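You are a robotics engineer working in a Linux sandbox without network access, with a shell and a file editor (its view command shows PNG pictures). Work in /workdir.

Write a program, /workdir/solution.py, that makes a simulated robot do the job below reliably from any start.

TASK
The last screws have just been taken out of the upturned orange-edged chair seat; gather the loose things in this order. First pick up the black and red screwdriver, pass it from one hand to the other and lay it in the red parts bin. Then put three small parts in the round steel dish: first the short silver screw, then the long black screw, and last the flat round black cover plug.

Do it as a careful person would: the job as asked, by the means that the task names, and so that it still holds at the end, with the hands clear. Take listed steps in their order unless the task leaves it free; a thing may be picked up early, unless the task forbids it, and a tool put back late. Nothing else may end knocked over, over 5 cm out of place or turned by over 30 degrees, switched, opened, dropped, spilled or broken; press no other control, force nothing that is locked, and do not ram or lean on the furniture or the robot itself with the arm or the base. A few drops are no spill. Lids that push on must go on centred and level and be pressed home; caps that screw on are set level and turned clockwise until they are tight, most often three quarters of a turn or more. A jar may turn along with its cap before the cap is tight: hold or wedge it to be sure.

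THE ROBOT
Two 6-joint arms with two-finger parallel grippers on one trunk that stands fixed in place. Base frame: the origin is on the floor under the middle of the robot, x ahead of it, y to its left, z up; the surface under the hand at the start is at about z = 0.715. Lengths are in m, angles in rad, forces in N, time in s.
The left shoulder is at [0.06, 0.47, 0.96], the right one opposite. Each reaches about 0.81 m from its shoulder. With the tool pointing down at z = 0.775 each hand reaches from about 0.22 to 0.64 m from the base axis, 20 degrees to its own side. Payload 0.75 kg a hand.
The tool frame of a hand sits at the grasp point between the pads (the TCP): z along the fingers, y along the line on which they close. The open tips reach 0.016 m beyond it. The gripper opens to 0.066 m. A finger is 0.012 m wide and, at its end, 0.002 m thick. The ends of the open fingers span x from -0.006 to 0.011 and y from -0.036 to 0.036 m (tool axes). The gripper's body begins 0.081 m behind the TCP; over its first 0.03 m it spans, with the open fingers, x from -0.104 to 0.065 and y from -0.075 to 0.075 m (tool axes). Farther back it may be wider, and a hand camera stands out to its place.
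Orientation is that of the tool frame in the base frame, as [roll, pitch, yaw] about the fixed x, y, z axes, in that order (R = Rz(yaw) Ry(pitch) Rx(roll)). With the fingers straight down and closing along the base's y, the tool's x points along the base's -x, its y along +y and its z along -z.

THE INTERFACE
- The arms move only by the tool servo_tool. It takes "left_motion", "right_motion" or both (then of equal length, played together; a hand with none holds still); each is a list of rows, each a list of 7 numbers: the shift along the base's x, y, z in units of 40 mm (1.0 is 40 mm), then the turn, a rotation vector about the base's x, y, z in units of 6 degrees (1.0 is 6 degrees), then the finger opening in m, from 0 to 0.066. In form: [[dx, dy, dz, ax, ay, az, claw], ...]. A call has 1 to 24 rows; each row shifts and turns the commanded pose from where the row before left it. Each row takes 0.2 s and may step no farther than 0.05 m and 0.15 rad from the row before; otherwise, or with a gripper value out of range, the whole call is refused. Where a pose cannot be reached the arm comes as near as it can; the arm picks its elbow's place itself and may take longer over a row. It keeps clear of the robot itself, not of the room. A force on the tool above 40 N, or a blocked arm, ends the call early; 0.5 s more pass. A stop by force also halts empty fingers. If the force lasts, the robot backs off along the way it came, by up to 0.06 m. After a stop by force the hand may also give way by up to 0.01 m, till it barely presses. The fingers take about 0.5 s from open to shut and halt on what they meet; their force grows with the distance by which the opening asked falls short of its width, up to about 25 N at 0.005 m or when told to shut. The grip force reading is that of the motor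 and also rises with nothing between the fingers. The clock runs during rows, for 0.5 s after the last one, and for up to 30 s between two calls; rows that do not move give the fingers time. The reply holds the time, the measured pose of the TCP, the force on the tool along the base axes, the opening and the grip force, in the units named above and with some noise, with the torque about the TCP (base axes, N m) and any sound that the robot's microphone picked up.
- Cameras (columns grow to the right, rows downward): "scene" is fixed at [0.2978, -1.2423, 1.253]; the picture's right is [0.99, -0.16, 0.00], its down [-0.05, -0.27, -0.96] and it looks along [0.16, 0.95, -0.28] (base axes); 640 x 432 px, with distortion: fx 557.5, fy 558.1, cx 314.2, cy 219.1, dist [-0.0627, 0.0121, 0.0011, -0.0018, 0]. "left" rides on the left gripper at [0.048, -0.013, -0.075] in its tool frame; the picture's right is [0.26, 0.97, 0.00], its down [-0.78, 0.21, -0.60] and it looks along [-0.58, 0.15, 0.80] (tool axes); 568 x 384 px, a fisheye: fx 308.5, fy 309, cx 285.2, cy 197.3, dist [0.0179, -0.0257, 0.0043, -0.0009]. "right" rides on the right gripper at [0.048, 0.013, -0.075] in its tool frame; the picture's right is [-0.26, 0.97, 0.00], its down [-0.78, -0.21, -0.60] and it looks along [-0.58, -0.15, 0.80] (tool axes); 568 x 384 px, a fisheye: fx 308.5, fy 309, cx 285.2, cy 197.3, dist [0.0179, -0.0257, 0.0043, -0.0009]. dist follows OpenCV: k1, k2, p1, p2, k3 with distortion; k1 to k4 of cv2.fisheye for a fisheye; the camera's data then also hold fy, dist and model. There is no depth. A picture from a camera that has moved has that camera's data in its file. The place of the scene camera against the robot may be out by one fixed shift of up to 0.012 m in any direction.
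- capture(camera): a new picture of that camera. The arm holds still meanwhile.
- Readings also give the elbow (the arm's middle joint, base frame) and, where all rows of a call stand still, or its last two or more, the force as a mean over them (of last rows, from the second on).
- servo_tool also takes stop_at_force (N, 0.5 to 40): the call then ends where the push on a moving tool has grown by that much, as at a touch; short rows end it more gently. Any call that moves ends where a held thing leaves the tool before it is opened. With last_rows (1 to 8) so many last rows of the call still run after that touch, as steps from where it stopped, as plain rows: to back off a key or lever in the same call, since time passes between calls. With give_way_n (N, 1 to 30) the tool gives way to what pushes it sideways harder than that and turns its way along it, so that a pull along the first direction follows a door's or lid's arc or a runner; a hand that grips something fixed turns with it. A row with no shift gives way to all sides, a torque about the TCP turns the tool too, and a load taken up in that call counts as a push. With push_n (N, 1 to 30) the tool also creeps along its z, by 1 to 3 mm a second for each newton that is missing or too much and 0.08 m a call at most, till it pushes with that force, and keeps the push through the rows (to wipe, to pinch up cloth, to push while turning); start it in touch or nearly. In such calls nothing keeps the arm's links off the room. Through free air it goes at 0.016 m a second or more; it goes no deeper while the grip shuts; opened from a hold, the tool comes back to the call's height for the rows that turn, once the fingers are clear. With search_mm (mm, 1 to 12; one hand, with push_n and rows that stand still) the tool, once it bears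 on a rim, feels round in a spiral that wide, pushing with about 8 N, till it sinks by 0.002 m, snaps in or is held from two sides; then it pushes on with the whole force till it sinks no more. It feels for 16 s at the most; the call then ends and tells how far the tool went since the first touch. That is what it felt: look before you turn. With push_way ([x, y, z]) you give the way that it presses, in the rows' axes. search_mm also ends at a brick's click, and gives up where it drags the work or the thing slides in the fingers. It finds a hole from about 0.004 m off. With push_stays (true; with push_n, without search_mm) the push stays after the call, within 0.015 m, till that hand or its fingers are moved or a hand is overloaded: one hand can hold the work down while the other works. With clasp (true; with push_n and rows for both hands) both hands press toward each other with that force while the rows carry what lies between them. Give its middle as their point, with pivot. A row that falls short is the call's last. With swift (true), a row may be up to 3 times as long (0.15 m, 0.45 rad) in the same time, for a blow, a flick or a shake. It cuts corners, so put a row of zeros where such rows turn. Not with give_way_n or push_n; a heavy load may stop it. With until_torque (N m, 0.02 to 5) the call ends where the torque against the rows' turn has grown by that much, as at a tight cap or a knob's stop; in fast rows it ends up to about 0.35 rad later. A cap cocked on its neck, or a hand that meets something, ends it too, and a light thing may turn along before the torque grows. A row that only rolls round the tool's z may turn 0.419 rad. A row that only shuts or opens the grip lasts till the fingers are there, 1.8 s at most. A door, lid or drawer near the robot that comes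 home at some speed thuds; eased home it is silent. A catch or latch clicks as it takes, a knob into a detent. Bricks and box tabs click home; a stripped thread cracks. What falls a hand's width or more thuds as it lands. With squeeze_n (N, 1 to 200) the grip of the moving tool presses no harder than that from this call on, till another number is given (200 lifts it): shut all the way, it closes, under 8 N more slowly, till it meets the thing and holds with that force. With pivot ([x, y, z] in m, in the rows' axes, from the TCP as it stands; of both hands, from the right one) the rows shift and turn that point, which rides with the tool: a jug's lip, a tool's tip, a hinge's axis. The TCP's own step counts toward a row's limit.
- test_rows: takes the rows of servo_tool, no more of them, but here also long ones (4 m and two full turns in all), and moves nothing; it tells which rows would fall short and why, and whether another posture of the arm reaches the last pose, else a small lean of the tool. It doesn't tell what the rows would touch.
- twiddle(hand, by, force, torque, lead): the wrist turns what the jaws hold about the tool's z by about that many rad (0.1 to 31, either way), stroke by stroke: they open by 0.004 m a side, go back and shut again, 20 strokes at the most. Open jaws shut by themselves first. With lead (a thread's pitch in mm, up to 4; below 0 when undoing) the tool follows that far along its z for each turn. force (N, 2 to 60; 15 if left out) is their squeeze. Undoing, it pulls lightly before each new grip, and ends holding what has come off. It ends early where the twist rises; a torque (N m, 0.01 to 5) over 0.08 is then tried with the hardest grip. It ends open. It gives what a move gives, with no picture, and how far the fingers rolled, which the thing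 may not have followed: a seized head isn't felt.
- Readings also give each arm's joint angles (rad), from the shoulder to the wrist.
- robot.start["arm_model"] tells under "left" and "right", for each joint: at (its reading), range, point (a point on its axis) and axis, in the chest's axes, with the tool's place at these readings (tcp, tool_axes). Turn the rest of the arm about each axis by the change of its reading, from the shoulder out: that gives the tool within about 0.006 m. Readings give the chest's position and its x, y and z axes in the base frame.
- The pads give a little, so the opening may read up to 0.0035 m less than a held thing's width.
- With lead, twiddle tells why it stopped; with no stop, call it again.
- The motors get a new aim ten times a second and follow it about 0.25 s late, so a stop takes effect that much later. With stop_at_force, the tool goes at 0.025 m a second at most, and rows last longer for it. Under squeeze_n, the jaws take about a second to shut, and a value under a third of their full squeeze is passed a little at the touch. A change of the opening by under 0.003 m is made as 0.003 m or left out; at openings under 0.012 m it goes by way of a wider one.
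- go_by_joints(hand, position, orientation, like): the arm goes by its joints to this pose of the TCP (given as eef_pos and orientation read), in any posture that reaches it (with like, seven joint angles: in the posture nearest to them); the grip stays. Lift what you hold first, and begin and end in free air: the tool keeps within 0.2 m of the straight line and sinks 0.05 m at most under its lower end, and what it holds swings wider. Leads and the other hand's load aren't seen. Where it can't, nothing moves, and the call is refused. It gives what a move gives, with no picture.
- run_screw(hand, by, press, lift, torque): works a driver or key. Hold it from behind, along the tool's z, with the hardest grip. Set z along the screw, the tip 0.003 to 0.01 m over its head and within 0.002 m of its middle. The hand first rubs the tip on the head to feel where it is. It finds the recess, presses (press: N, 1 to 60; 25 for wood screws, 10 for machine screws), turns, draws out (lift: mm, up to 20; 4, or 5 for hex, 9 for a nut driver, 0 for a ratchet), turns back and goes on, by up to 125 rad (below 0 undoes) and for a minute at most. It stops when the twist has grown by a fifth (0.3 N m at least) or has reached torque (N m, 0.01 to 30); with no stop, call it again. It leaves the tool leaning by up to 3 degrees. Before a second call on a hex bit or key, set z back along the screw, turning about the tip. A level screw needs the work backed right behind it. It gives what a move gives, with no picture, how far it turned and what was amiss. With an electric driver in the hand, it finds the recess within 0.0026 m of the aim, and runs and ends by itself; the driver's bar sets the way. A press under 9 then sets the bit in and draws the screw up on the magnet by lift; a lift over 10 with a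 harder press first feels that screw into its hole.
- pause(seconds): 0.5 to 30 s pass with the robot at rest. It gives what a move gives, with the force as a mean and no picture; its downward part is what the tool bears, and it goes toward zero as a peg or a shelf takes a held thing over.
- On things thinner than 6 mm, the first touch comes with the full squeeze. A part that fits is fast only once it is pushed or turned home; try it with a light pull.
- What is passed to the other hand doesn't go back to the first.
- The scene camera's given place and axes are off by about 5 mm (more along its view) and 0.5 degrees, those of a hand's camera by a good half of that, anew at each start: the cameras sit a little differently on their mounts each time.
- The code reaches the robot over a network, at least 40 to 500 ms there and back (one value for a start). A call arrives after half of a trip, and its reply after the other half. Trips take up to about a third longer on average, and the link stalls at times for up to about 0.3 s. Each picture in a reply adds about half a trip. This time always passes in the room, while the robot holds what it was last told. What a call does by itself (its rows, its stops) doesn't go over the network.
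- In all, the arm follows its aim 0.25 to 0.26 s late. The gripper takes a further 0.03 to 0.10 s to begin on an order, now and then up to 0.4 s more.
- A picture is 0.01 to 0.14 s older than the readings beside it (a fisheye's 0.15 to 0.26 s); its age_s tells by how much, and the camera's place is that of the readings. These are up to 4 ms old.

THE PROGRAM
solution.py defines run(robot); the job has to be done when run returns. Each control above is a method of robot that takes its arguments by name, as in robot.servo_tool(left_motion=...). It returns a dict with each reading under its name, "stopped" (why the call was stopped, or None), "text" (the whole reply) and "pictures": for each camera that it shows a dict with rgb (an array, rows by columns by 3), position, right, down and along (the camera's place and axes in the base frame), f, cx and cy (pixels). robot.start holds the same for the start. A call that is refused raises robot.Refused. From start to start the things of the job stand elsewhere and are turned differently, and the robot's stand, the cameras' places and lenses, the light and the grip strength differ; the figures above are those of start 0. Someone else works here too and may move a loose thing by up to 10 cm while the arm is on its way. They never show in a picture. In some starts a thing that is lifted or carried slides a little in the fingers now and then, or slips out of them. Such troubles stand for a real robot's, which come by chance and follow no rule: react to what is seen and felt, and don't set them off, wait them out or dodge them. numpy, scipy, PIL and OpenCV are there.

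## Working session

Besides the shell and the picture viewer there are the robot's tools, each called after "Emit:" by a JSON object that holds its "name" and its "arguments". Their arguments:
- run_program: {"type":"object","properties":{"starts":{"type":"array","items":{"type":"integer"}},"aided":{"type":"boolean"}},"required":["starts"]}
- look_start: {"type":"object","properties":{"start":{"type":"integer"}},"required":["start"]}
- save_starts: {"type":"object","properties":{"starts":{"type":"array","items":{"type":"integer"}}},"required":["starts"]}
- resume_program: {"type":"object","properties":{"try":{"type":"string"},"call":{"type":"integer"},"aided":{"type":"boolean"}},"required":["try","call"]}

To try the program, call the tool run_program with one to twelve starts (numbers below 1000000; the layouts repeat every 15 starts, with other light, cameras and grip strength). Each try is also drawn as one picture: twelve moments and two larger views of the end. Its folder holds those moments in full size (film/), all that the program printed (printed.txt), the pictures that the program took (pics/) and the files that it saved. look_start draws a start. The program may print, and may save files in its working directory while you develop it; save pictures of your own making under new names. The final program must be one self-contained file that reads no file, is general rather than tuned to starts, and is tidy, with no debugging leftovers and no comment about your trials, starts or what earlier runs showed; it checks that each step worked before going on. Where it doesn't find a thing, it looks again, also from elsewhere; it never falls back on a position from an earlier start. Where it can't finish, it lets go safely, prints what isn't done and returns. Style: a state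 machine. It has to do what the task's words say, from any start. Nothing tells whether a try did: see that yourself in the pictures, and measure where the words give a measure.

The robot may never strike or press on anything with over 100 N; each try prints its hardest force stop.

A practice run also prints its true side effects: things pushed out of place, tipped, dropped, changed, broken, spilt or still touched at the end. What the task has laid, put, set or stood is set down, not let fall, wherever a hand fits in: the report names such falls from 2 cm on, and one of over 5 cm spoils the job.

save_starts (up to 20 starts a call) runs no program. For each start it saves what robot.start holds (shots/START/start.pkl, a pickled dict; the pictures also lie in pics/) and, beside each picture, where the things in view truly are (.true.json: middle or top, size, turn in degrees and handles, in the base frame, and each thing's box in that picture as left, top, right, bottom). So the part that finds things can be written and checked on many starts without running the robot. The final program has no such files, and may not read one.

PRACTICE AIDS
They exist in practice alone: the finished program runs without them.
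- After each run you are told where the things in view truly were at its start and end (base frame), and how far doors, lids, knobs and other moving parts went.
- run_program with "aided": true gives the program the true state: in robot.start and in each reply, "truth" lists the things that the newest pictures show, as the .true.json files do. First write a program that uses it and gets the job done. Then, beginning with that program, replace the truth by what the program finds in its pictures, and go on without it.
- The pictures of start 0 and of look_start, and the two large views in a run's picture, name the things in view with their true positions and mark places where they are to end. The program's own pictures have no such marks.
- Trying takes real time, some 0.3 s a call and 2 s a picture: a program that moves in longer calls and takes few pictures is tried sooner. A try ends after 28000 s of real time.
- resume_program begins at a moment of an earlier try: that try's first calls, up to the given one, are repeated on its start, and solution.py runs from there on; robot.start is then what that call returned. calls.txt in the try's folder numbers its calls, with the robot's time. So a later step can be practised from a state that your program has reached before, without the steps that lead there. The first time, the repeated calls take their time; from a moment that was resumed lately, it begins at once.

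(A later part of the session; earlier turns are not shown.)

```bash
cd /workdir/dev; cat parts/60_job.py
```

```text
# ---------------------------------------------------------------- the job

# Hand, place of the tool, swing off the line from the shoulder and lean, both in degrees.
SURVEY = [("right", (0.36, -0.42, 1.02), 0, -10), ("left", (0.38, 0.33, 1.02), 15, -12),
          ("left", (0.52, 0.25, 0.98), 35, -5), ("left", (0.50, 0.10, 0.96), 10, 8),
          ("left", (0.36, 0.08, 0.96), 55, 0), ("left", (0.36, 0.22, 0.94), -25, 10),
          ("right", (0.52, -0.33, 1.00), -15, -10), ("right", (0.50, -0.14, 0.98), 15, 3),
          ("right", (0.42, 0.02, 0.96), -20, 20), ("right", (0.30, 0.00, 0.94), -35, 0),
          ("right", (0.30, -0.18, 0.96), 15, -15)]
SEARCH_SPOTS = [np.array(spot) for spot in itertools.product((0.28, 0.42, 0.56, 0.7), (-0.36, -0.18, 0.0, 0.18, 0.36))]
HOVER = 0.035 * UP
MOST_SETBACKS = 7
MOST_SETBACKS = 3  #DBG


class Job:
    """The state machine: each state is a method that does one step, checks it and returns the next state."""

    def __init__(self, robot):
        self.robot, self.scene = robot, Scene()
        self.left, self.right = self.arms = [Arm(robot, "left"), Arm(robot, "right")]
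        self.calibration = None
        self.todo = [Driver, SHORT_SCREW, LONG_SCREW, PLUG]
        self.setbacks = Counter()
        self.passed = False
        self.arm = self.left
        self.leads, self.doubted = {}, np.zeros(3)
        self.found = self.held = self.relay = None
        self.if_holding, self.if_empty = None, self.survey

    def run(self):
        state = self.survey
        while state:
            LOG('STATE', state.__name__)  #DBG
            try:
                state = state()
            except (Trouble, self.robot.Refused) as trouble:
                print(f"{state.__name__}: {trouble}")
                LOG('TROUBLE',trouble)  #DBG
                self.setbacks[len(self.todo)] += 1
                retry = self.recover if self.setbacks[len(self.todo)] <= MOST_SETBACKS else self.give_up
                state = {self.give_up: self.finish, self.finish: None}.get(state, retry)
        print("Not put away: " + ", ".join(thing.name for thing in self.todo) if self.todo else "All put away.")

    # ------------------------------------------------------------ moving and looking

    def other(self, arm):
        return self.right if arm is self.left else self.left

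    def travel(self, arm, pose, opening=None):
        gap = arm.gap if opening is None else opening
        arm.follow(self.scene.route(arm, self.other(arm), pose, max(gap, arm.gap)), opening)
        arm.learn_bias()

    def park(self, arm):
        place = np.array([0.34, arm.shoulder[1], 1.0])
        if length(arm.pose.p - place) > 0.08:
            self.travel(arm, Pose(place, downward(0.0, 0.0)))

    def go(self, arm, pose, opening=None):
        self.park(self.other(arm))
        self.travel(arm, pose, opening)

    def look(self, arm):
        view = View(arm, self.robot.capture(camera=arm.side)["pictures"][arm.side])
        if self.calibration:
            self.calibration.add(view, self.scene.seat)
        return view

    def note_dish(self, views):
        """Takes the dish's place from these views, and tells whether they show it."""
        dishes = [dish for view in views for dish in Dish.sightings(view, self.scene.seat, self.scene.dish)]
        LOG('dish',dishes[-2:])  #DBG
        self.scene.dish = max(dishes, key=merit, default=self.scene.dish)
        return bool(dishes)

    def note_bin(self, views):
        found = Bin.find(views, self.scene.seat)
        LOG('bin',found and (found.place,np.degrees(bearing(found.frame.R[:,0])),found.score))  #DBG
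        self.scene.bin = found or self.scene.bin
        return bool(found)

    def overview(self):
        rgb = self.robot.capture(camera="scene")["pictures"]["scene"]["rgb"]
        return recoloured(rgb, white_balance([self.robot.start["pictures"]["scene"]["rgb"]]))

    def look_at(self, target, distance, arm=None, **how):
        if arm is None:
            reach = [length((target - arm.shoulder)[:2]) for arm in self.arms]
            arm = self.right if reach[1] < max(reach[0], 0.68) else self.left
        pose = self.scene.lookout(arm, target, distance, **how)
        if pose:
            self.go(arm, pose, None if len(arm.load) else OPEN)
        return self.look(arm)

    def spots_round(self, place):
        """Where to look for a thing: where it was last, if anywhere, and then ever farther round there."""
        spots = SEARCH_SPOTS
        if place is not None:
            spots = [place] + sorted(spots, key=lambda spot: length(spot - place[:2]))
        return [at_height(spot, self.scene.seat.ground(spot)) for spot in spots]

    def seek_bin(self):
        if not any(self.note_bin([self.look_at(spot + 0.06 * UP, 0.33, self.right)])
                   for spot in self.spots_round(self.scene.bin and self.scene.bin.place)):
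            raise Trouble("the bin is not in sight")

    def seek_dish(self):
        """Finds the dish and returns a view that is aimed at it."""
        for spot in self.spots_round(self.scene.dish and self.scene.dish.place):
            for _ in range(3):
                view = self.look_at(spot, 0.25, self.right)
                if not self.note_dish([view]):
                    break
                if length(self.scene.dish.place - spot) < 0.02:
                    return view
                spot = self.scene.dish.place
        raise Trouble("the dish is not in sight")

    def shut(self, arm, narrowest, widest):
        arm.set_fingers(0.0, 0.006)
        LOG('gap', arm.side, arm.gap)  #DBG
        if not narrowest <= arm.gap <= widest:
            width = arm.gap
            arm.set_fingers(min(width + 0.03, OPEN))
            arm.line(backed(arm.pose, 0.06))
            raise Trouble(f"the {arm.side} fingers shut to {1000 * width:.0f} mm, which is no proper hold")

    @staticmethod
    def let_go(arm, by):
        arm.load = NO_LOAD
        arm.set_fingers(min(arm.gap + by, OPEN), 0.005)

    def release_at(self, arm, pose, by, retreat=0.06):
        arm.line(pose, step=0.004, free=False)
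        LOG('release err',(arm.pose.p-pose.p)*1000)  #DBG
        arm.insist_on(pose, 0.012)
        SNAP(self,'pre-release')  #DBG
        self.let_go(arm, by)
        arm.line(backed(arm.pose, retreat))

    # ------------------------------------------------------------ states

    def survey(self):
        views = []
        for side, place, swing, lean in SURVEY:
            arm, place = getattr(self, side), np.array(place) + 0.01 * self.setbacks[len(self.todo)] * UP
            self.go(arm, Pose(place, downward(arm.bearing_to(place) + np.radians(swing), np.radians(lean))), OPEN)
            views.append(self.look(arm))
        for arm in self.arms:
            own = [view for view in views if view.arm is arm]
            fit_mount(arm, own)
            gains = white_balance([view.rgb for view in own])
            arm.gains = arm.gains * gains
            for view in own:
                view.rgb = recoloured(view.rgb, gains)
                view.refresh()
        calibration = Calibration(self.arms, views, Seat(views))
        self.scene.seat, self.calibration = Seat(views), calibration
        self.note_dish(views)
        self.note_bin(views)
        for thing in self.todo:
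            sightings = [found for view in views for found in thing.sightings(view, self.scene.seat)]
            if sightings:
                self.leads[thing] = max(sightings, key=merit).place
        self.if_empty = self.find_containers
        return self.find_containers

    def find_containers(self):
        if not self.scene.dish:
            self.seek_dish()
        if not self.scene.bin:
            self.seek_bin()
        return self.find_driver

    def find_driver(self):
        for spot in self.spots_round(self.leads.get(Driver)):
            sightings = Driver.sightings(self.look_at(spot, 0.32), self.scene.seat)
            if sightings:
                self.found = max(sightings, key=merit)
                self.leads[Driver] = self.found.place
                return self.pick_driver
        raise Trouble("the screwdriver is not in sight")

    def driver_pinch(self, arm, station, steepest):
        place, ground = self.found.at(station), self.scene.seat.ground(self.found.at(Driver.BALANCE))
        return self.scene.pinch(arm, ground, place, 0.0025, bearing(self.found.axis), 0.03, 0.06, steepest)

    def grip_driver(self, arm, pose, narrowest):
        self.arm = arm
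        self.go(arm, backed(pose, 0.07), 0.06)
        view = self.look(arm)
        LOG('still there',self.found.likeness(view, Driver.evidence(view)))  #DBG
        if self.found.likeness(view, Driver.evidence(view)).max() < 0.35:
            raise Trouble("the screwdriver is no longer where it was")
        arm.approach(pose)
        self.shut(arm, narrowest, 0.036)
        self.held = self.found.between_fingers(arm.pose)

    def pick_driver(self):
        """The left hand takes the handle by its belly, which leaves the neck for the right one."""
        arm = self.right if self.passed else self.left
        pose = self.driver_pinch(arm, Driver.NECK if self.passed else Driver.BELLY, 0.5)
        if not pose:
            return self.draw_driver
        self.grip_driver(arm, pose, 0.015)
        arm.load, self.if_holding = self.held.spheres(), self.lay_driver if self.passed else self.hand_over
        arm.line(backed(pose, 0.02).shifted(0.03 * UP))
        return self.if_holding

    def part_places(self):
        return np.reshape([place for thing, place in self.leads.items() if thing is not Driver], (-1, 3))

    def draw_driver(self):
        """Slides a screwdriver that lies too far off for a good hold nearer to the hand."""
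        arms = [self.right] if self.passed else self.arms
        for station, arm in itertools.product((Driver.NECK, 0.025, 0.17, 0.21), arms):
            pose = self.driver_pinch(arm, station, 0.85)
            if pose:
                self.grip_driver(arm, pose, 0.001)
                ground = self.scene.seat.ground(self.found.at(Driver.BALANCE))
                goal = self.scene.resting(arm, self.held, ground, arms[0], self.part_places())
                arm.line(pose.shifted(0.008 * UP), free=False)
                arm.line(goal.shifted(0.005 * UP), free=False)
                self.leads[Driver] = self.held.carried(goal).place
                self.release_at(arm, goal, 0.025)
                return self.find_driver
        raise Trouble("the screwdriver is out of reach")

    def hand_over(self):
        scene, giver, taker = self.scene, self.left, self.right
        wanted = scene.neck_grip(taker)
        give, take = scene.meeting(giver, self.held, taker, wanted)
        self.go(giver, give)
        giver.settle(give, 0.005)
        self.travel(taker, scene.watching(take), OPEN)
        driver = self.held.carried(giver.pose).seen_again(self.look(taker), giver.pose.R[:, 1])
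        if not driver:
            raise Trouble("the right camera does not see the screwdriver in the left hand")
        axes = turn(np.cross(take.R @ wanted.axis, driver.axis)) @ take.R
        taker.approach(Pose.holding(wanted.at(Driver.NECK), driver.at(Driver.NECK), axes), scene.NECK_GAP)
        SNAP(self,'pre-take')  #DBG
        self.shut(taker, 0.015, 0.036)
        self.held = driver.between_fingers(taker.pose)
        self.arm, self.passed, self.if_holding, taker.load = taker, True, self.lay_driver, self.held.spheres()
        self.let_go(giver, 0.04)
        giver.line(backed(giver.pose, 0.07))
        SNAP(self,'taken')  #DBG
        return self.lay_driver

    def lay_driver(self):
        scene, arm = self.scene, self.arm
        self.seek_bin()
        before, plan = self.overview(), scene.plan_laying(arm, self.held)
        if not plan:
            raise Trouble("the hand cannot get the screwdriver down into the bin")
        rest, over, pose = plan
        self.leads[Driver], self.if_empty = rest.place, self.check_driver
        self.go(arm, over)
        arm.line(over)
        if length(scene.bin.place - self.doubted) > 0.008 and Bin.has_moved(before, self.overview()):
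            self.doubted = scene.bin.place
            raise Trouble("the bin seems to have moved")
        arm.line(pose.toward(over, 0.25))
        LOG('rest',rest.place,np.degrees([bearing(rest.axis),np.arcsin(rest.axis[2])]))  #DBG
        self.release_at(arm, pose, 0.016, 0.09)
        scene.laid = rest
        return self.check_driver

    def check_driver(self):
        for slant in (0.0, 0.35, -0.35):
            view = self.look_at(self.scene.bin.place + 0.06 * UP, 0.3, self.right, slant=slant)
            SNAP(self,'laid')  #DBG
            if self.note_bin([view]) and self.scene.bin.holds_handle(view):
                return self.next_thing()
        self.scene.laid, self.if_empty = None, self.find_driver
        raise Trouble("the screwdriver is not in the bin")

    def next_thing(self):
        self.todo.pop(0)
        self.if_empty = self.find_part
        return self.find_part if self.todo else self.finish

    def sight_part(self, view):
        """The sightings, outside the dish, of the part whose turn it is."""
        return [found for found in self.todo[0].sightings(view, self.scene.seat)
                if length((found.place - self.scene.dish.place)[:2]) > Dish.RIM]

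    def find_part(self):
        """Looks from several sides until two views agree on where the part is and how it rests."""
        part, slants = self.todo[0], itertools.cycle((-0.15, 0.2, -0.4, 0.4))
        for spot in self.spots_round(self.leads.get(part)):
            earlier = []
            for slant in itertools.islice(slants, 4):
                sightings = self.sight_part(self.look_at(spot, 0.21 if earlier else 0.27, slant=slant))
                LOG('sight',[(f.place.round(4),f.axis.round(2),round(f.score,2)) for f in sightings])  #DBG
                self.found = max((new.joined(old) for new in sightings for old in earlier), key=merit, default=None)
                if self.found and self.found.score > 0.8:
                    LOG('joined',self.found.place,self.found.axis,self.found.score)  #DBG
                    self.leads[part] = self.found.place
                    return self.pick_part
                best = max(sightings, key=merit, default=None)
                if best and best.score > 0.75:
                    spot, earlier = best.place, earlier + sightings
                elif not earlier:
                    break
        raise Trouble(f"the {part.name} is not in sight")

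    def pick_part(self):
        part, found = self.todo[0], self.found
        arm, pose = self.right, self.scene.pinch(self.right, found.ground, *part.handhold(found))
        if not pose:
            self.relay = self.scene.relay(self.left, self.right, self.calibration.views)
            arm, pose = self.left, self.scene.pinch(self.left, found.ground, *part.handhold(found), best_lean=self.relay[2])
        if not pose:
            raise Trouble(f"the {part.name} is out of reach")
        self.arm = arm
        self.go(arm, backed(pose, 0.07), Scene.PART_GAP)
        shift = self.last_look(arm)
        place, pose = found.place + shift, pose.shifted(shift)
        arm.approach(pose)
        SNAP(self,'pre-pinch')  #DBG
        self.shut(arm, 0.0015, 2 * part.head + 0.004)
        if found.axis[2] > 0.9 and arm.gap > part.head + part.shank - 0.001:
            # The very tips have caught the head, which lies flat on the ground: take the shank instead.
            arm.set_fingers(Scene.PART_GAP)
            arm.approach(pose.shifted(0.0015 * UP))
            self.shut(arm, 0.0015, 2 * part.head + 0.004)
        self.held = Hold(arm.pose.into(at_height(place, found.ground)) * [1, 0, 1], np.arcsin(-pose.R[2, 0]))
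        arm.load = part.spheres(arm.pose.into(place) * [1, 0, 1], found.axis @ pose.R)
        self.if_holding = self.lay_part if arm is self.right else self.bring_nearer
        arm.line(backed(pose, 0.02).shifted(0.015 * UP))
        SNAP(self,'lifted')  #DBG
        return self.if_holding

    def last_look(self, arm):
        """By how much the hand, just short of the part, sees it off its place."""
        posture = self.found.scores.argmax()
        shifts = [seen.places[posture] - self.found.place for seen in self.sight_part(self.look(arm)) if seen.score > 0.8]
        shift = min(shifts, key=length, default=np.zeros(3))
        LOG('shift',shift*1000,len(shifts))  #DBG
        if length(shift) > 0.008:
            self.leads[self.todo[0]] = self.found.place + shift
            raise Trouble(f"the {self.todo[0].name} is no longer where it was")
        return shift

    def set_down(self, pose):
        self.go(self.arm, pose.shifted(0.02 * UP))
        self.arm.line(pose.shifted(0.008 * UP), step=0.004)
        self.leads[self.todo[0]] = pose.out(self.held.foot)
        self.release_at(self.arm, pose, 0.014)

    def bring_nearer(self):
        """The left hand cannot reach the dish, so it sets the part down where the right one can."""
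        pose = self.held.over(self.left, *self.relay)
        self.go(self.left, pose.shifted(HOVER))
        self.note_dish([self.look(self.left)])
        LOG('room',self.scene.elbow_room(self.calibration.views)(self.relay[0]))  #DBG
        if self.scene.elbow_room(self.calibration.views)(self.relay[0]) < 0.02:
            self.relay = self.scene.relay(self.left, self.right, self.calibration.views, self.held.lean)
            raise Trouble("the spot on the table is no longer bare")
        self.set_down(pose)
        return self.find_part

    def lay_part(self):
        scene, arm = self.scene, self.arm
        expected, pose = scene.dish.place, scene.dish_pose(arm, self.held)
        self.if_empty = self.check_part
        self.go(arm, pose.shifted(HOVER))
        if not self.note_dish([self.look(arm)]):
            self.seek_dish()
        if length(scene.dish.place - expected) > 0.01:
            raise Trouble("the dish is no longer where it was")
        self.set_down(pose.shifted(scene.dish.place - expected))
        return self.check_part

    def check_part(self):
        part, view = self.todo[0], self.seek_dish()
        contents = self.scene.dish.contents(view)
        new = cdist(contents, self.scene.contents).min(1, initial=1.0) > 0.004
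        LOG('contents',len(self.scene.contents),len(contents),new.sum())  #DBG
        if new.sum() * Dish.PITCH ** 2 < 0.3 * part.area:
            self.if_empty = self.find_part
            raise Trouble(f"the {part.name} is not in the dish")
        self.scene.contents = contents
        return self.next_thing()

    def recover(self):
        """Gets the hands into free air and takes the job up again where it stands."""
        reply = self.robot.pause(seconds=0.5)
        for arm in (self.other(self.arm), self.arm):
            arm.read(reply)
            halted = arm.halted
            if len(arm.load) and arm.gap < 0.001:
                self.leads[self.todo[0]] = arm.pose.p
            if arm.opening == 0 and (arm.gap < 0.001 or not len(arm.load)):
                self.let_go(arm, 0.02)
            if halted:
                if not len(arm.load):
                    with suppress(Trouble):
                        arm.line(backed(arm.pose, 0.05))
                arm.withdraw()
        return self.if_holding if len(self.arm.load) else self.if_empty

    def give_up(self):
        """Sets down whatever is still in a hand."""
        self.recover()
        arm = self.arm
        if len(arm.load):
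            if self.todo[0] is Driver:
                pose = self.scene.resting(arm, self.held, TABLE_Z if self.passed else SEAT_Z, arm, self.part_places())
            else:
                pose = self.held.over(arm, *self.scene.relay(arm, arm, self.calibration.views))
            self.go(arm, pose.shifted(HOVER))
            self.release_at(arm, pose, 0.025)
        return self.finish

    def finish(self):
        for arm in (self.arm, self.other(self.arm)):
            self.park(arm)


def merit(sighting):
    return sighting.score


def run(robot):
    Job(robot).run()
```

```bash
cd /workdir/dev; cat parts/50_plan.py
```

```text
# ---------------------------------------------------------------- planning

def finger_spheres():
    sections = np.array(View.FINGER_SECTIONS)[::-1]
    for z in (0.0145, 0.008, 0.0, -0.01, -0.022, -0.036, -0.05, -0.064, -0.078):
        x0, x1, y0, y1 = (np.interp(z, sections[:, 0], column) for column in sections.T[1:])
        radius = min((y1 - y0) / 2, 0.008)
        for x, y in itertools.product((x0 + radius, x1 - radius), (y0 + radius, min(y1, 0.031) - radius)):
            yield x, y, z, radius + 0.05 * (0.0145 - z)


FINGER_SPHERES = np.array(list(finger_spheres()))
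BODY_SPHERES = np.array([(x, y, -0.091, 0.013) for x in (-0.009, 0.008, 0.024) for y in np.linspace(-0.066, 0.066, 8)]
                        + [(0.055, -0.015, -0.084, 0.016), (0.055, 0.015, -0.084, 0.016), (-0.05, 0, -0.135, 0.026),
                           (-0.09, 0, -0.125, 0.038), (0, 0, -0.125, 0.036), (0, 0, -0.17, 0.046)])


def hand_spheres(pose, gap):
    """Balls (x, y, z, radius) that cover the hand."""
    fingers = [finger_points(FINGER_SPHERES[:, :3], side, gap) for side in (-1, 1)]
    return np.column_stack([pose.out(np.vstack(fingers + [BODY_SPHERES[:, :3]])),
                            np.concatenate([FINGER_SPHERES[:, 3]] * 2 + [BODY_SPHERES[:, 3]])])


def arm_spheres(arm, pose, gap):
    forearm = np.linspace(*arm.elbow_and_wrist(arm.joints_for(pose)), 6)
    return np.vstack([hand_spheres(pose, gap), np.column_stack([forearm, np.full(6, 0.048)])])


def apart(first, second):
    return (cdist(first[:, :3], second[:, :3]) - first[:, 3:] - second[:, 3]).min()


def short(value, wanted):
    """Cost of falling short of a wanted length: 1 for each millimetre."""
    return 1000 * max(wanted - value, 0.0)


def strain(arm, pose):
    """Cost of a pose near or beyond the end of the arm's reach."""
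    return 0.1 * short(arm.room(pose), 0.0) + 0.001 * short(arm.room(pose), 0.25)


def cheapest(cost, *ranges, rounds=25):
    """The best values within any of these sets of bounds, and whether they meet all demands."""
    def search(bounds, count):
        return differential_evolution(lambda values: cost(*values), bounds, maxiter=count, popsize=14, atol=0.004,
                                      tol=0, recombination=0.9, polish=False, seed=0)

    if len(ranges) > 2:
        ranges = sorted(ranges, key=lambda bounds: search(bounds, rounds // 4).fun)[:2]
    result = min((search(bounds, rounds) for bounds in ranges), key=lambda result: result.fun)
    LOG('cheapest',cost.__qualname__,round(result.fun,2),result.x.round(3),result.nfev)  #DBG
    return result.x, result.fun < 3


def grip_on(station, tilt):
    """The screwdriver in the frame of a hand that has it at this distance from the butt."""
    axis = rot_y(tilt)[:, 0]
    return Driver(PADS - station * axis, axis, 0.0)


def hand_for(held, station, place, heading, rise, roll):
    """The pose of a hand that brings a point of the held screwdriver to a place."""
    down = unit(UP - held.axis * held.axis[2])
    own = np.column_stack([held.axis, [0.0, np.sign(held.axis[0]), 0.0], down])
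    return Pose.holding(held.at(station), place, rot_z(heading) @ rot_y(-rise) @ rot_x(np.pi + roll) @ own.T)


class Hold(namedtuple("Hold", "foot lean")):
    """How a small part was taken: the point of the hand that was on the ground below it, and the hand's lean."""

    def over(self, arm, spot, swing, lean):
        """The pose that stands it on a spot, with the hand swung off the line from the shoulder and leaning."""
        lift = 0.006 * abs(lean - self.lean)
        return Pose.holding(self.foot, spot + lift * UP, downward(arm.bearing_to(spot) + swing, lean))


class Scene:
    """What stands where, and the hand poses that suit it."""

    STAND = np.array([0.175, 0.84])
    PART_GAP, NECK_GAP = 0.038, 0.055

    def __init__(self):
        self.seat = self.bin = self.dish = self.laid = None
        self.contents = np.zeros((0, 3))

    @classmethod
    def off_stand(cls, spheres):
        return (length(np.maximum(spheres[:, :3:2] - cls.STAND, 0)) - spheres[:, 3]).min()

    def clearance(self, spheres):
        points = spheres[:, :3]
        distances = [points[:, 2] - TABLE_Z]
        if self.seat:
            distances.append(np.maximum(self.seat.beyond(points) - 0.008, points[:, 2] - SEAT_Z))
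        distances += [thing.distance(points) - 0.004 for thing in (self.bin, self.dish, self.laid) if thing]
        return min((np.min(distances, axis=0) - spheres[:, 3]).min(), self.off_stand(spheres))

    def unfit(self, arm, pose, gap, margin=0.0):
        """Cost of a pose that is out of reach, touches something, or reads so near the stand that the robot shuns it."""
        as_read = hand_spheres(arm.forward(arm.joints_for(pose)), gap)
        return (strain(arm, pose) + short(self.clearance(hand_spheres(pose, gap)), margin)
                + short(self.off_stand(as_read), arm.berth))

    def route(self, arm, other, goal, gap):
        """Joint readings that lead to a pose, with the shoulder raised wherever something is in the way."""
        others = arm_spheres(other, other.pose, other.gap)

        def free(joints):
            pose = arm.true_pose(joints)
            spheres = np.vstack([arm_spheres(arm, pose, gap), arm.load_at(pose)])
            return min(self.clearance(spheres), apart(spheres, others))

        path = np.array([arm.joints] + arm.swing_path(arm.joints, arm.joints_for(goal)))
        steps, shoulder = np.arange(len(path)), np.eye(6)[1]
        margins = np.minimum(np.minimum(free(path[0]) + 0.015 * steps, free(path[-1]) + 0.015 * steps[::-1]), 0.04)
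        lifts = np.array([next((lift for lift in np.arange(0, 0.7, 0.02) if free(q - lift * shoulder) >= margin), np.inf)
                          for q, margin in zip(path, margins)])
        if np.isinf(lifts).any():
            raise Trouble(f"the {arm.side} arm has no free way")
        lifts = (lifts - 0.04 * np.maximum(np.abs(steps[:, None] - steps) - 1, 0)).max(1)
        raised = path - np.outer(lifts, shoulder)
        return [q for ends in zip([path[0], *raised], [*raised, path[-1]]) for q in arm.swing_path(*ends, 1.3)]

    def lookout(self, arm, target, distance, slant=0.0, heading=None):
        """A pose from which the camera has the target in plain view, from above or slanted to one side."""
        outward = arm.bearing_to(target)
        sight = rot_y(-0.3)[:, 2]

        def pose(swing, lean, roll):
            return Pose.holding(arm.mount.p + distance * sight, target,
                                rot_z(outward) @ rot_x(roll) @ rot_y(-lean) @ downward(swing, -0.3))

        def cost(swing, lean, roll):
            hand = pose(swing, lean, roll)
            wanted = 0.0 if heading is None else wrap(2 * (heading - outward)) / 2
            return (lean ** 2 + (roll - slant) ** 2 + 0.2 * (swing - wanted) ** 2 + strain(arm, hand)
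                    + short(self.clearance(np.vstack([hand_spheres(hand, OPEN), arm.load_at(hand)])), 0.04))

        values, fine = cheapest(cost, [(-1.3, 1.3), (-0.4, 1.2), (-0.5, 0.5)], rounds=15)
        return pose(*values) if fine else None

    def pinch(self, arm, ground, place, tips, heading, slack=0.25, gap=PART_GAP, steepest=0.72, best_lean=0.0):
        """A pose with `place` between the pads and the fingertips `tips` above the ground, or None."""
        outward = arm.bearing_to(place)

        def pose(swing, lean):
            aside = 0.003 * np.sin(lean)
            depth = (place[2] - ground - tips - (0.005 - abs(aside)) * abs(np.sin(lean))) / np.cos(lean)
            return Pose.holding(FINGERTIP + [aside, 0.0, -depth], place, downward(outward + swing, lean))

        def cost(swing, lean):
            hand = pose(swing, lean)
            askew = 0.0 if heading is None else abs(wrap(2 * (outward + swing - heading)) / 2)
            return ((lean - best_lean) ** 2 + 0.05 * swing ** 2 + 3 * askew ** 2 + 0.03 * short(slack, askew)
                    + self.unfit(arm, hand, gap) + 0.002 * self.unfit(arm, backed(hand, 0.02), gap + 0.02)
                    + self.unfit(arm, backed(hand, 0.07), gap, 0.005))

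        values, fine = cheapest(cost, [(-2.6, 2.6), (-steepest, steepest)])
        return pose(*values) if fine else None

    def dish_pose(self, arm, hold):
        """A pose that holds a small part just over a free spot of the dish's floor."""
        taken = self.dish.place + np.vstack([self.contents[::7], UP]) + 0.008 * UP
        taken = np.column_stack([taken, np.zeros(len(taken))])

        def pose(radius, angle, swing, more):
            return hold.over(arm, self.dish.place + radius * rot_z(angle)[:, 0] + 0.0015 * UP, swing, hold.lean + more)

        def cost(radius, angle, swing, more):
            hand = pose(radius, angle, swing, more)
            load = arm.load_at(hand)
            outermost = (length((load[:, :3] - self.dish.place)[:, :2]) + load[:, 3]).max()
            return (0.05 * short(apart(np.vstack([hand_spheres(hand, 0.03), load]), taken), 0.008)
                    + 0.2 * short(Dish.FLOOR - 0.006, outermost) + 100 * (radius - 0.02) ** 2 + 0.05 * swing ** 2
                    + more ** 2 + self.unfit(arm, hand, 0.034) + self.unfit(arm, hand.shifted(0.04 * UP), 0.034))

        values, fine = cheapest(cost, [(0, 0.027), (-np.pi, np.pi), (-1.5, 1.5), (-0.6, 0.6)])
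        if not fine:
            raise Trouble("the dish is out of reach")
        return pose(*values)

    def elbow_room(self, views):
        """A function that tells how far a spot is from anything but bare table; later views count for more."""
        votes = 0.0
        for view in views:
            sheet = view.sheet((0.4, 0.0), 0.3, 0.003, TABLE_Z)
            wood = colours(sheet.rgb).wood & (tints(sheet.rgb)[1] > 0.065)
            votes = np.where(sheet.seen & self.seat.surface(view, sheet, 0.0), 0.7 * votes + wood - 0.55, votes)
        DBG.append(morph(votes > 0, cv2.MORPH_CLOSE, 1))  #DBG
        room = cv2.distanceTransform(morph(votes > 0, cv2.MORPH_CLOSE, 1).astype(np.uint8), cv2.DIST_L2, 5) * sheet.pitch
        return lambda spot: min(sample(room, sheet.pixel([spot]))[0], length(spot - self.dish.place) - Dish.RIM)

    def relay(self, giver, taker, views, best_lean=0.0):
        """A bare spot of the table that both hands reach, with the giver's swing and lean there."""
        room, hold = self.elbow_room(views), Hold(FINGERTIP + 0.002 * UP, best_lean)

        def cost(x, y, swing, lean):
            spot = np.array([x, y, TABLE_Z])
            return (0.03 * short(room(spot), 0.06) + 0.004 * short(x, 0.33) + 0.05 * swing ** 2 + (lean - best_lean) ** 2
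                    + self.unfit(giver, hold.over(giver, spot, swing, lean), 0.034)
                    + strain(taker, hold.over(taker, spot, 0.0, 0.0)))

        (x, y, swing, lean), fine = cheapest(cost, [(0.26, 0.55), (-0.2, 0.1), (-1.0, 1.0), (0.0, 0.6)], rounds=40)
        if not fine:
            raise Trouble("there is no bare spot that both hands reach")
        return np.array([x, y, TABLE_Z]), swing, lean

    def resting(self, arm, held, ground, taker, avoid):
        """A pose near the present one that lays the screwdriver on the ground, handy for the taker."""
        now = held.carried(arm.pose).at(Driver.STATIONS)

        def pose(x, y, heading, roll):
            return hand_for(held, 0.0, Driver.lying(x, y, heading, ground + 0.003).butt, heading, -Driver.DIP, roll)

        def cost(*values):
            hand = pose(*values)
            spheres = held.carried(hand).spheres()
            points = spheres[:, :3]
            inside = -self.seat.beyond(points).max() if ground == SEAT_Z else points[:, 0].min() - 0.26
            return (3 * length(points - now).max() + 3 * values[3] ** 2
                    + 0.02 * short(0.6, length((points[2] - taker.shoulder)[:2]))
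                    + 0.05 * short(inside, 0.07) + short(self.clearance(spheres + [0, 0, 0.03, 0]), 0.02)
                    + 0.1 * short(cdist(np.vstack(np.linspace(now, points, 6)), avoid).min(initial=1), 0.04)
                    + self.unfit(arm, hand, 0.05) + strain(arm, backed(hand, 0.05)))

        values, fine = cheapest(cost, [(0.3, 0.7), (-0.4, 0.4), (-1, 2 * np.pi), (-0.3, 0.3)], rounds=50)
        if not fine:
            raise Trouble("there is no room to put the screwdriver down")
        return pose(*values)

    # For each edge of the bin: where along it the shaft rests, how far off the butt lies and how askew;
    # then how much steeper and higher than at rest the screwdriver is let go, and the hand's roll about it.
    LAYINGS = [[(edge, edge + 0.1), (-along, along), runs, (-0.3, 0.3), (0.02, 0.4), (0.0, 0.02), (-1.2, 1.2)]
               for edge, along, runs in [(0, 0.05, (0.18, 0.196)), (1, 0.05, (0.13, 0.156)),
                                         (2, 0.085, (0.08, 0.12)), (3, 0.085, (0.08, 0.12))]]

    def laying(self, held, edge, along, run, skew, steeper, higher, roll):
        """The screwdriver at rest with its butt on the bin's floor, and the hand's poses over and in the bin."""
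        facing, inner, top = Bin.EDGES[int(edge)]
        frame = Pose(at_height(self.bin.place, Bin.FLOOR_Z + Driver.RADII[0]), self.bin.frame.R @ rot_z(facing))
        butt = frame.out([inner, along, 0.0] - run * rot_z(skew)[:, 0])
        heading, rise = bearing(frame.R[:, 0]) + skew, np.arctan2(top - Driver.RADII[0], run)
        hand = hand_for(held, Driver.STATIONS[0], butt + higher * UP, heading, rise + steeper, roll)
        axis = (rot_z(heading) @ rot_y(-rise))[:, 0]
        over = Pose.holding(hand.into(butt), butt + 0.35 * (frame.p - butt) + 0.14 * UP,
                            turn(0.15 * np.cross(hand.R[:, 2], UP)) @ hand.R)
        return Driver(butt - Driver.STATIONS[0] * axis, axis, 0.0), over, hand

    def laying_cost(self, arm, held, *values):
        rest, over, hand = self.laying(held, *values)
        _, along, run, skew, _, _, roll = values
        driver = held.carried(hand)
        fall, overhang = driver.place[2] - rest.place[2], 0.218 - run / length(rest.axis[:2])
        return (25 * fall + 0.05 * short(0.014, fall) + 0.9 * rest.axis[2] + 5 * overhang + 0.05 * short(run, 0.11) - 0.7
                + 0.7 * skew ** 2 + 7 * along ** 2 + 0.1 * roll ** 2 + 0.1 * short(0.97, driver.axis[2])
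                + 0.3 * short((self.bin.distance(driver.at(Driver.STATIONS)) - Driver.RADII)[:6].min(), 0.008)
                + self.unfit(arm, hand, 0.036, 0.001) + self.unfit(arm, backed(hand, 0.04), 0.036)
                + self.unfit(arm, hand.toward(over, 0.3), 0.036) + strain(arm, over))

    def plan_laying(self, arm, held):
        values, fine = cheapest(lambda *values: self.laying_cost(arm, held, *values), *self.LAYINGS, rounds=72)
        return self.laying(held, *values) if fine else None

    def neck_grip(self, arm):
        """The hold on the handle's neck that sets the screwdriver down best in the bin."""
        def cost(tilt, *values):
            return 0.2 * np.sin(tilt) ** 2 + 0.05 * (tilt > 1.5) + self.laying_cost(arm, grip_on(Driver.NECK, tilt), *values)

        ranges = [[tilts] + bounds for tilts in ((-0.4, 0.7), (np.pi - 0.7, np.pi + 0.4)) for bounds in self.LAYINGS]
        return grip_on(Driver.NECK, cheapest(cost, *ranges, rounds=72)[0][0])

    @staticmethod
    def watching(pose):
        """A pose short of this one from which the camera sees what the fingers are to take."""
        return pose.shifted(pose.R @ [0.03, 0.0, -0.11])

    def meeting(self, giver, held, taker, wanted):
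        """Poses of both hands for the handover, low over the seat."""
        def poses(x, y, z, heading, rise, roll, spread):
            return [hand_for(grip, Driver.NECK, np.array([x, y, z]), heading, rise, roll + side * spread / 2)
                    for grip, side in ((held, -1), (wanted, 1))]

        def cost(*values):
            give, take = poses(*values)
            driver, (z, _, rise, _, spread) = held.carried(give), values[2:]
            between = apart(arm_spheres(giver, give, OPEN), arm_spheres(taker, take, self.NECK_GAP))
            return (4 * (z - SEAT_Z) + rise ** 2 + 0.5 * (abs(spread) - 1.6) ** 2
                    + 0.004 * short(-self.seat.beyond(driver.at(np.array([0.03, 0.16]))).max(), 0.07)
                    + 0.02 * taker.joints_for(take)[5] ** 2 + short(self.clearance(driver.spheres()), 0.035)
                    + self.unfit(giver, give, OPEN, 0.03) + self.unfit(taker, take, self.NECK_GAP, 0.03)
                    + strain(taker, backed(take, -0.02)) + strain(taker, self.watching(take))
                    + 0.01 * short(1.0, abs(taker.joints_for(take) - taker.joints_for(self.watching(take))).max())
                    + strain(giver, backed(give, 0.07)) + short(between, 0.014) + 0.02 * short(between, 0.03))

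        values, fine = cheapest(cost, *([(0.3, 0.62), (-0.15, 0.2), (SEAT_Z + 0.05, SEAT_Z + 0.2), (way - 1.2, way + 1.2),
                                         (-0.5, 0.5), (-0.6, 0.6), spreads]
                                        for way, spreads in ((0.0, (1.0, 2.6)), (np.pi, (-2.6, -1.0)))), rounds=60)
        if not fine:
            raise Trouble("the hands cannot meet")
        LOG('meet','a.joints',giver.joints_for(poses(*values)[0]).round(2),taker.joints_for(poses(*values)[1]).round(2))  #DBG
        return poses(*values)
```

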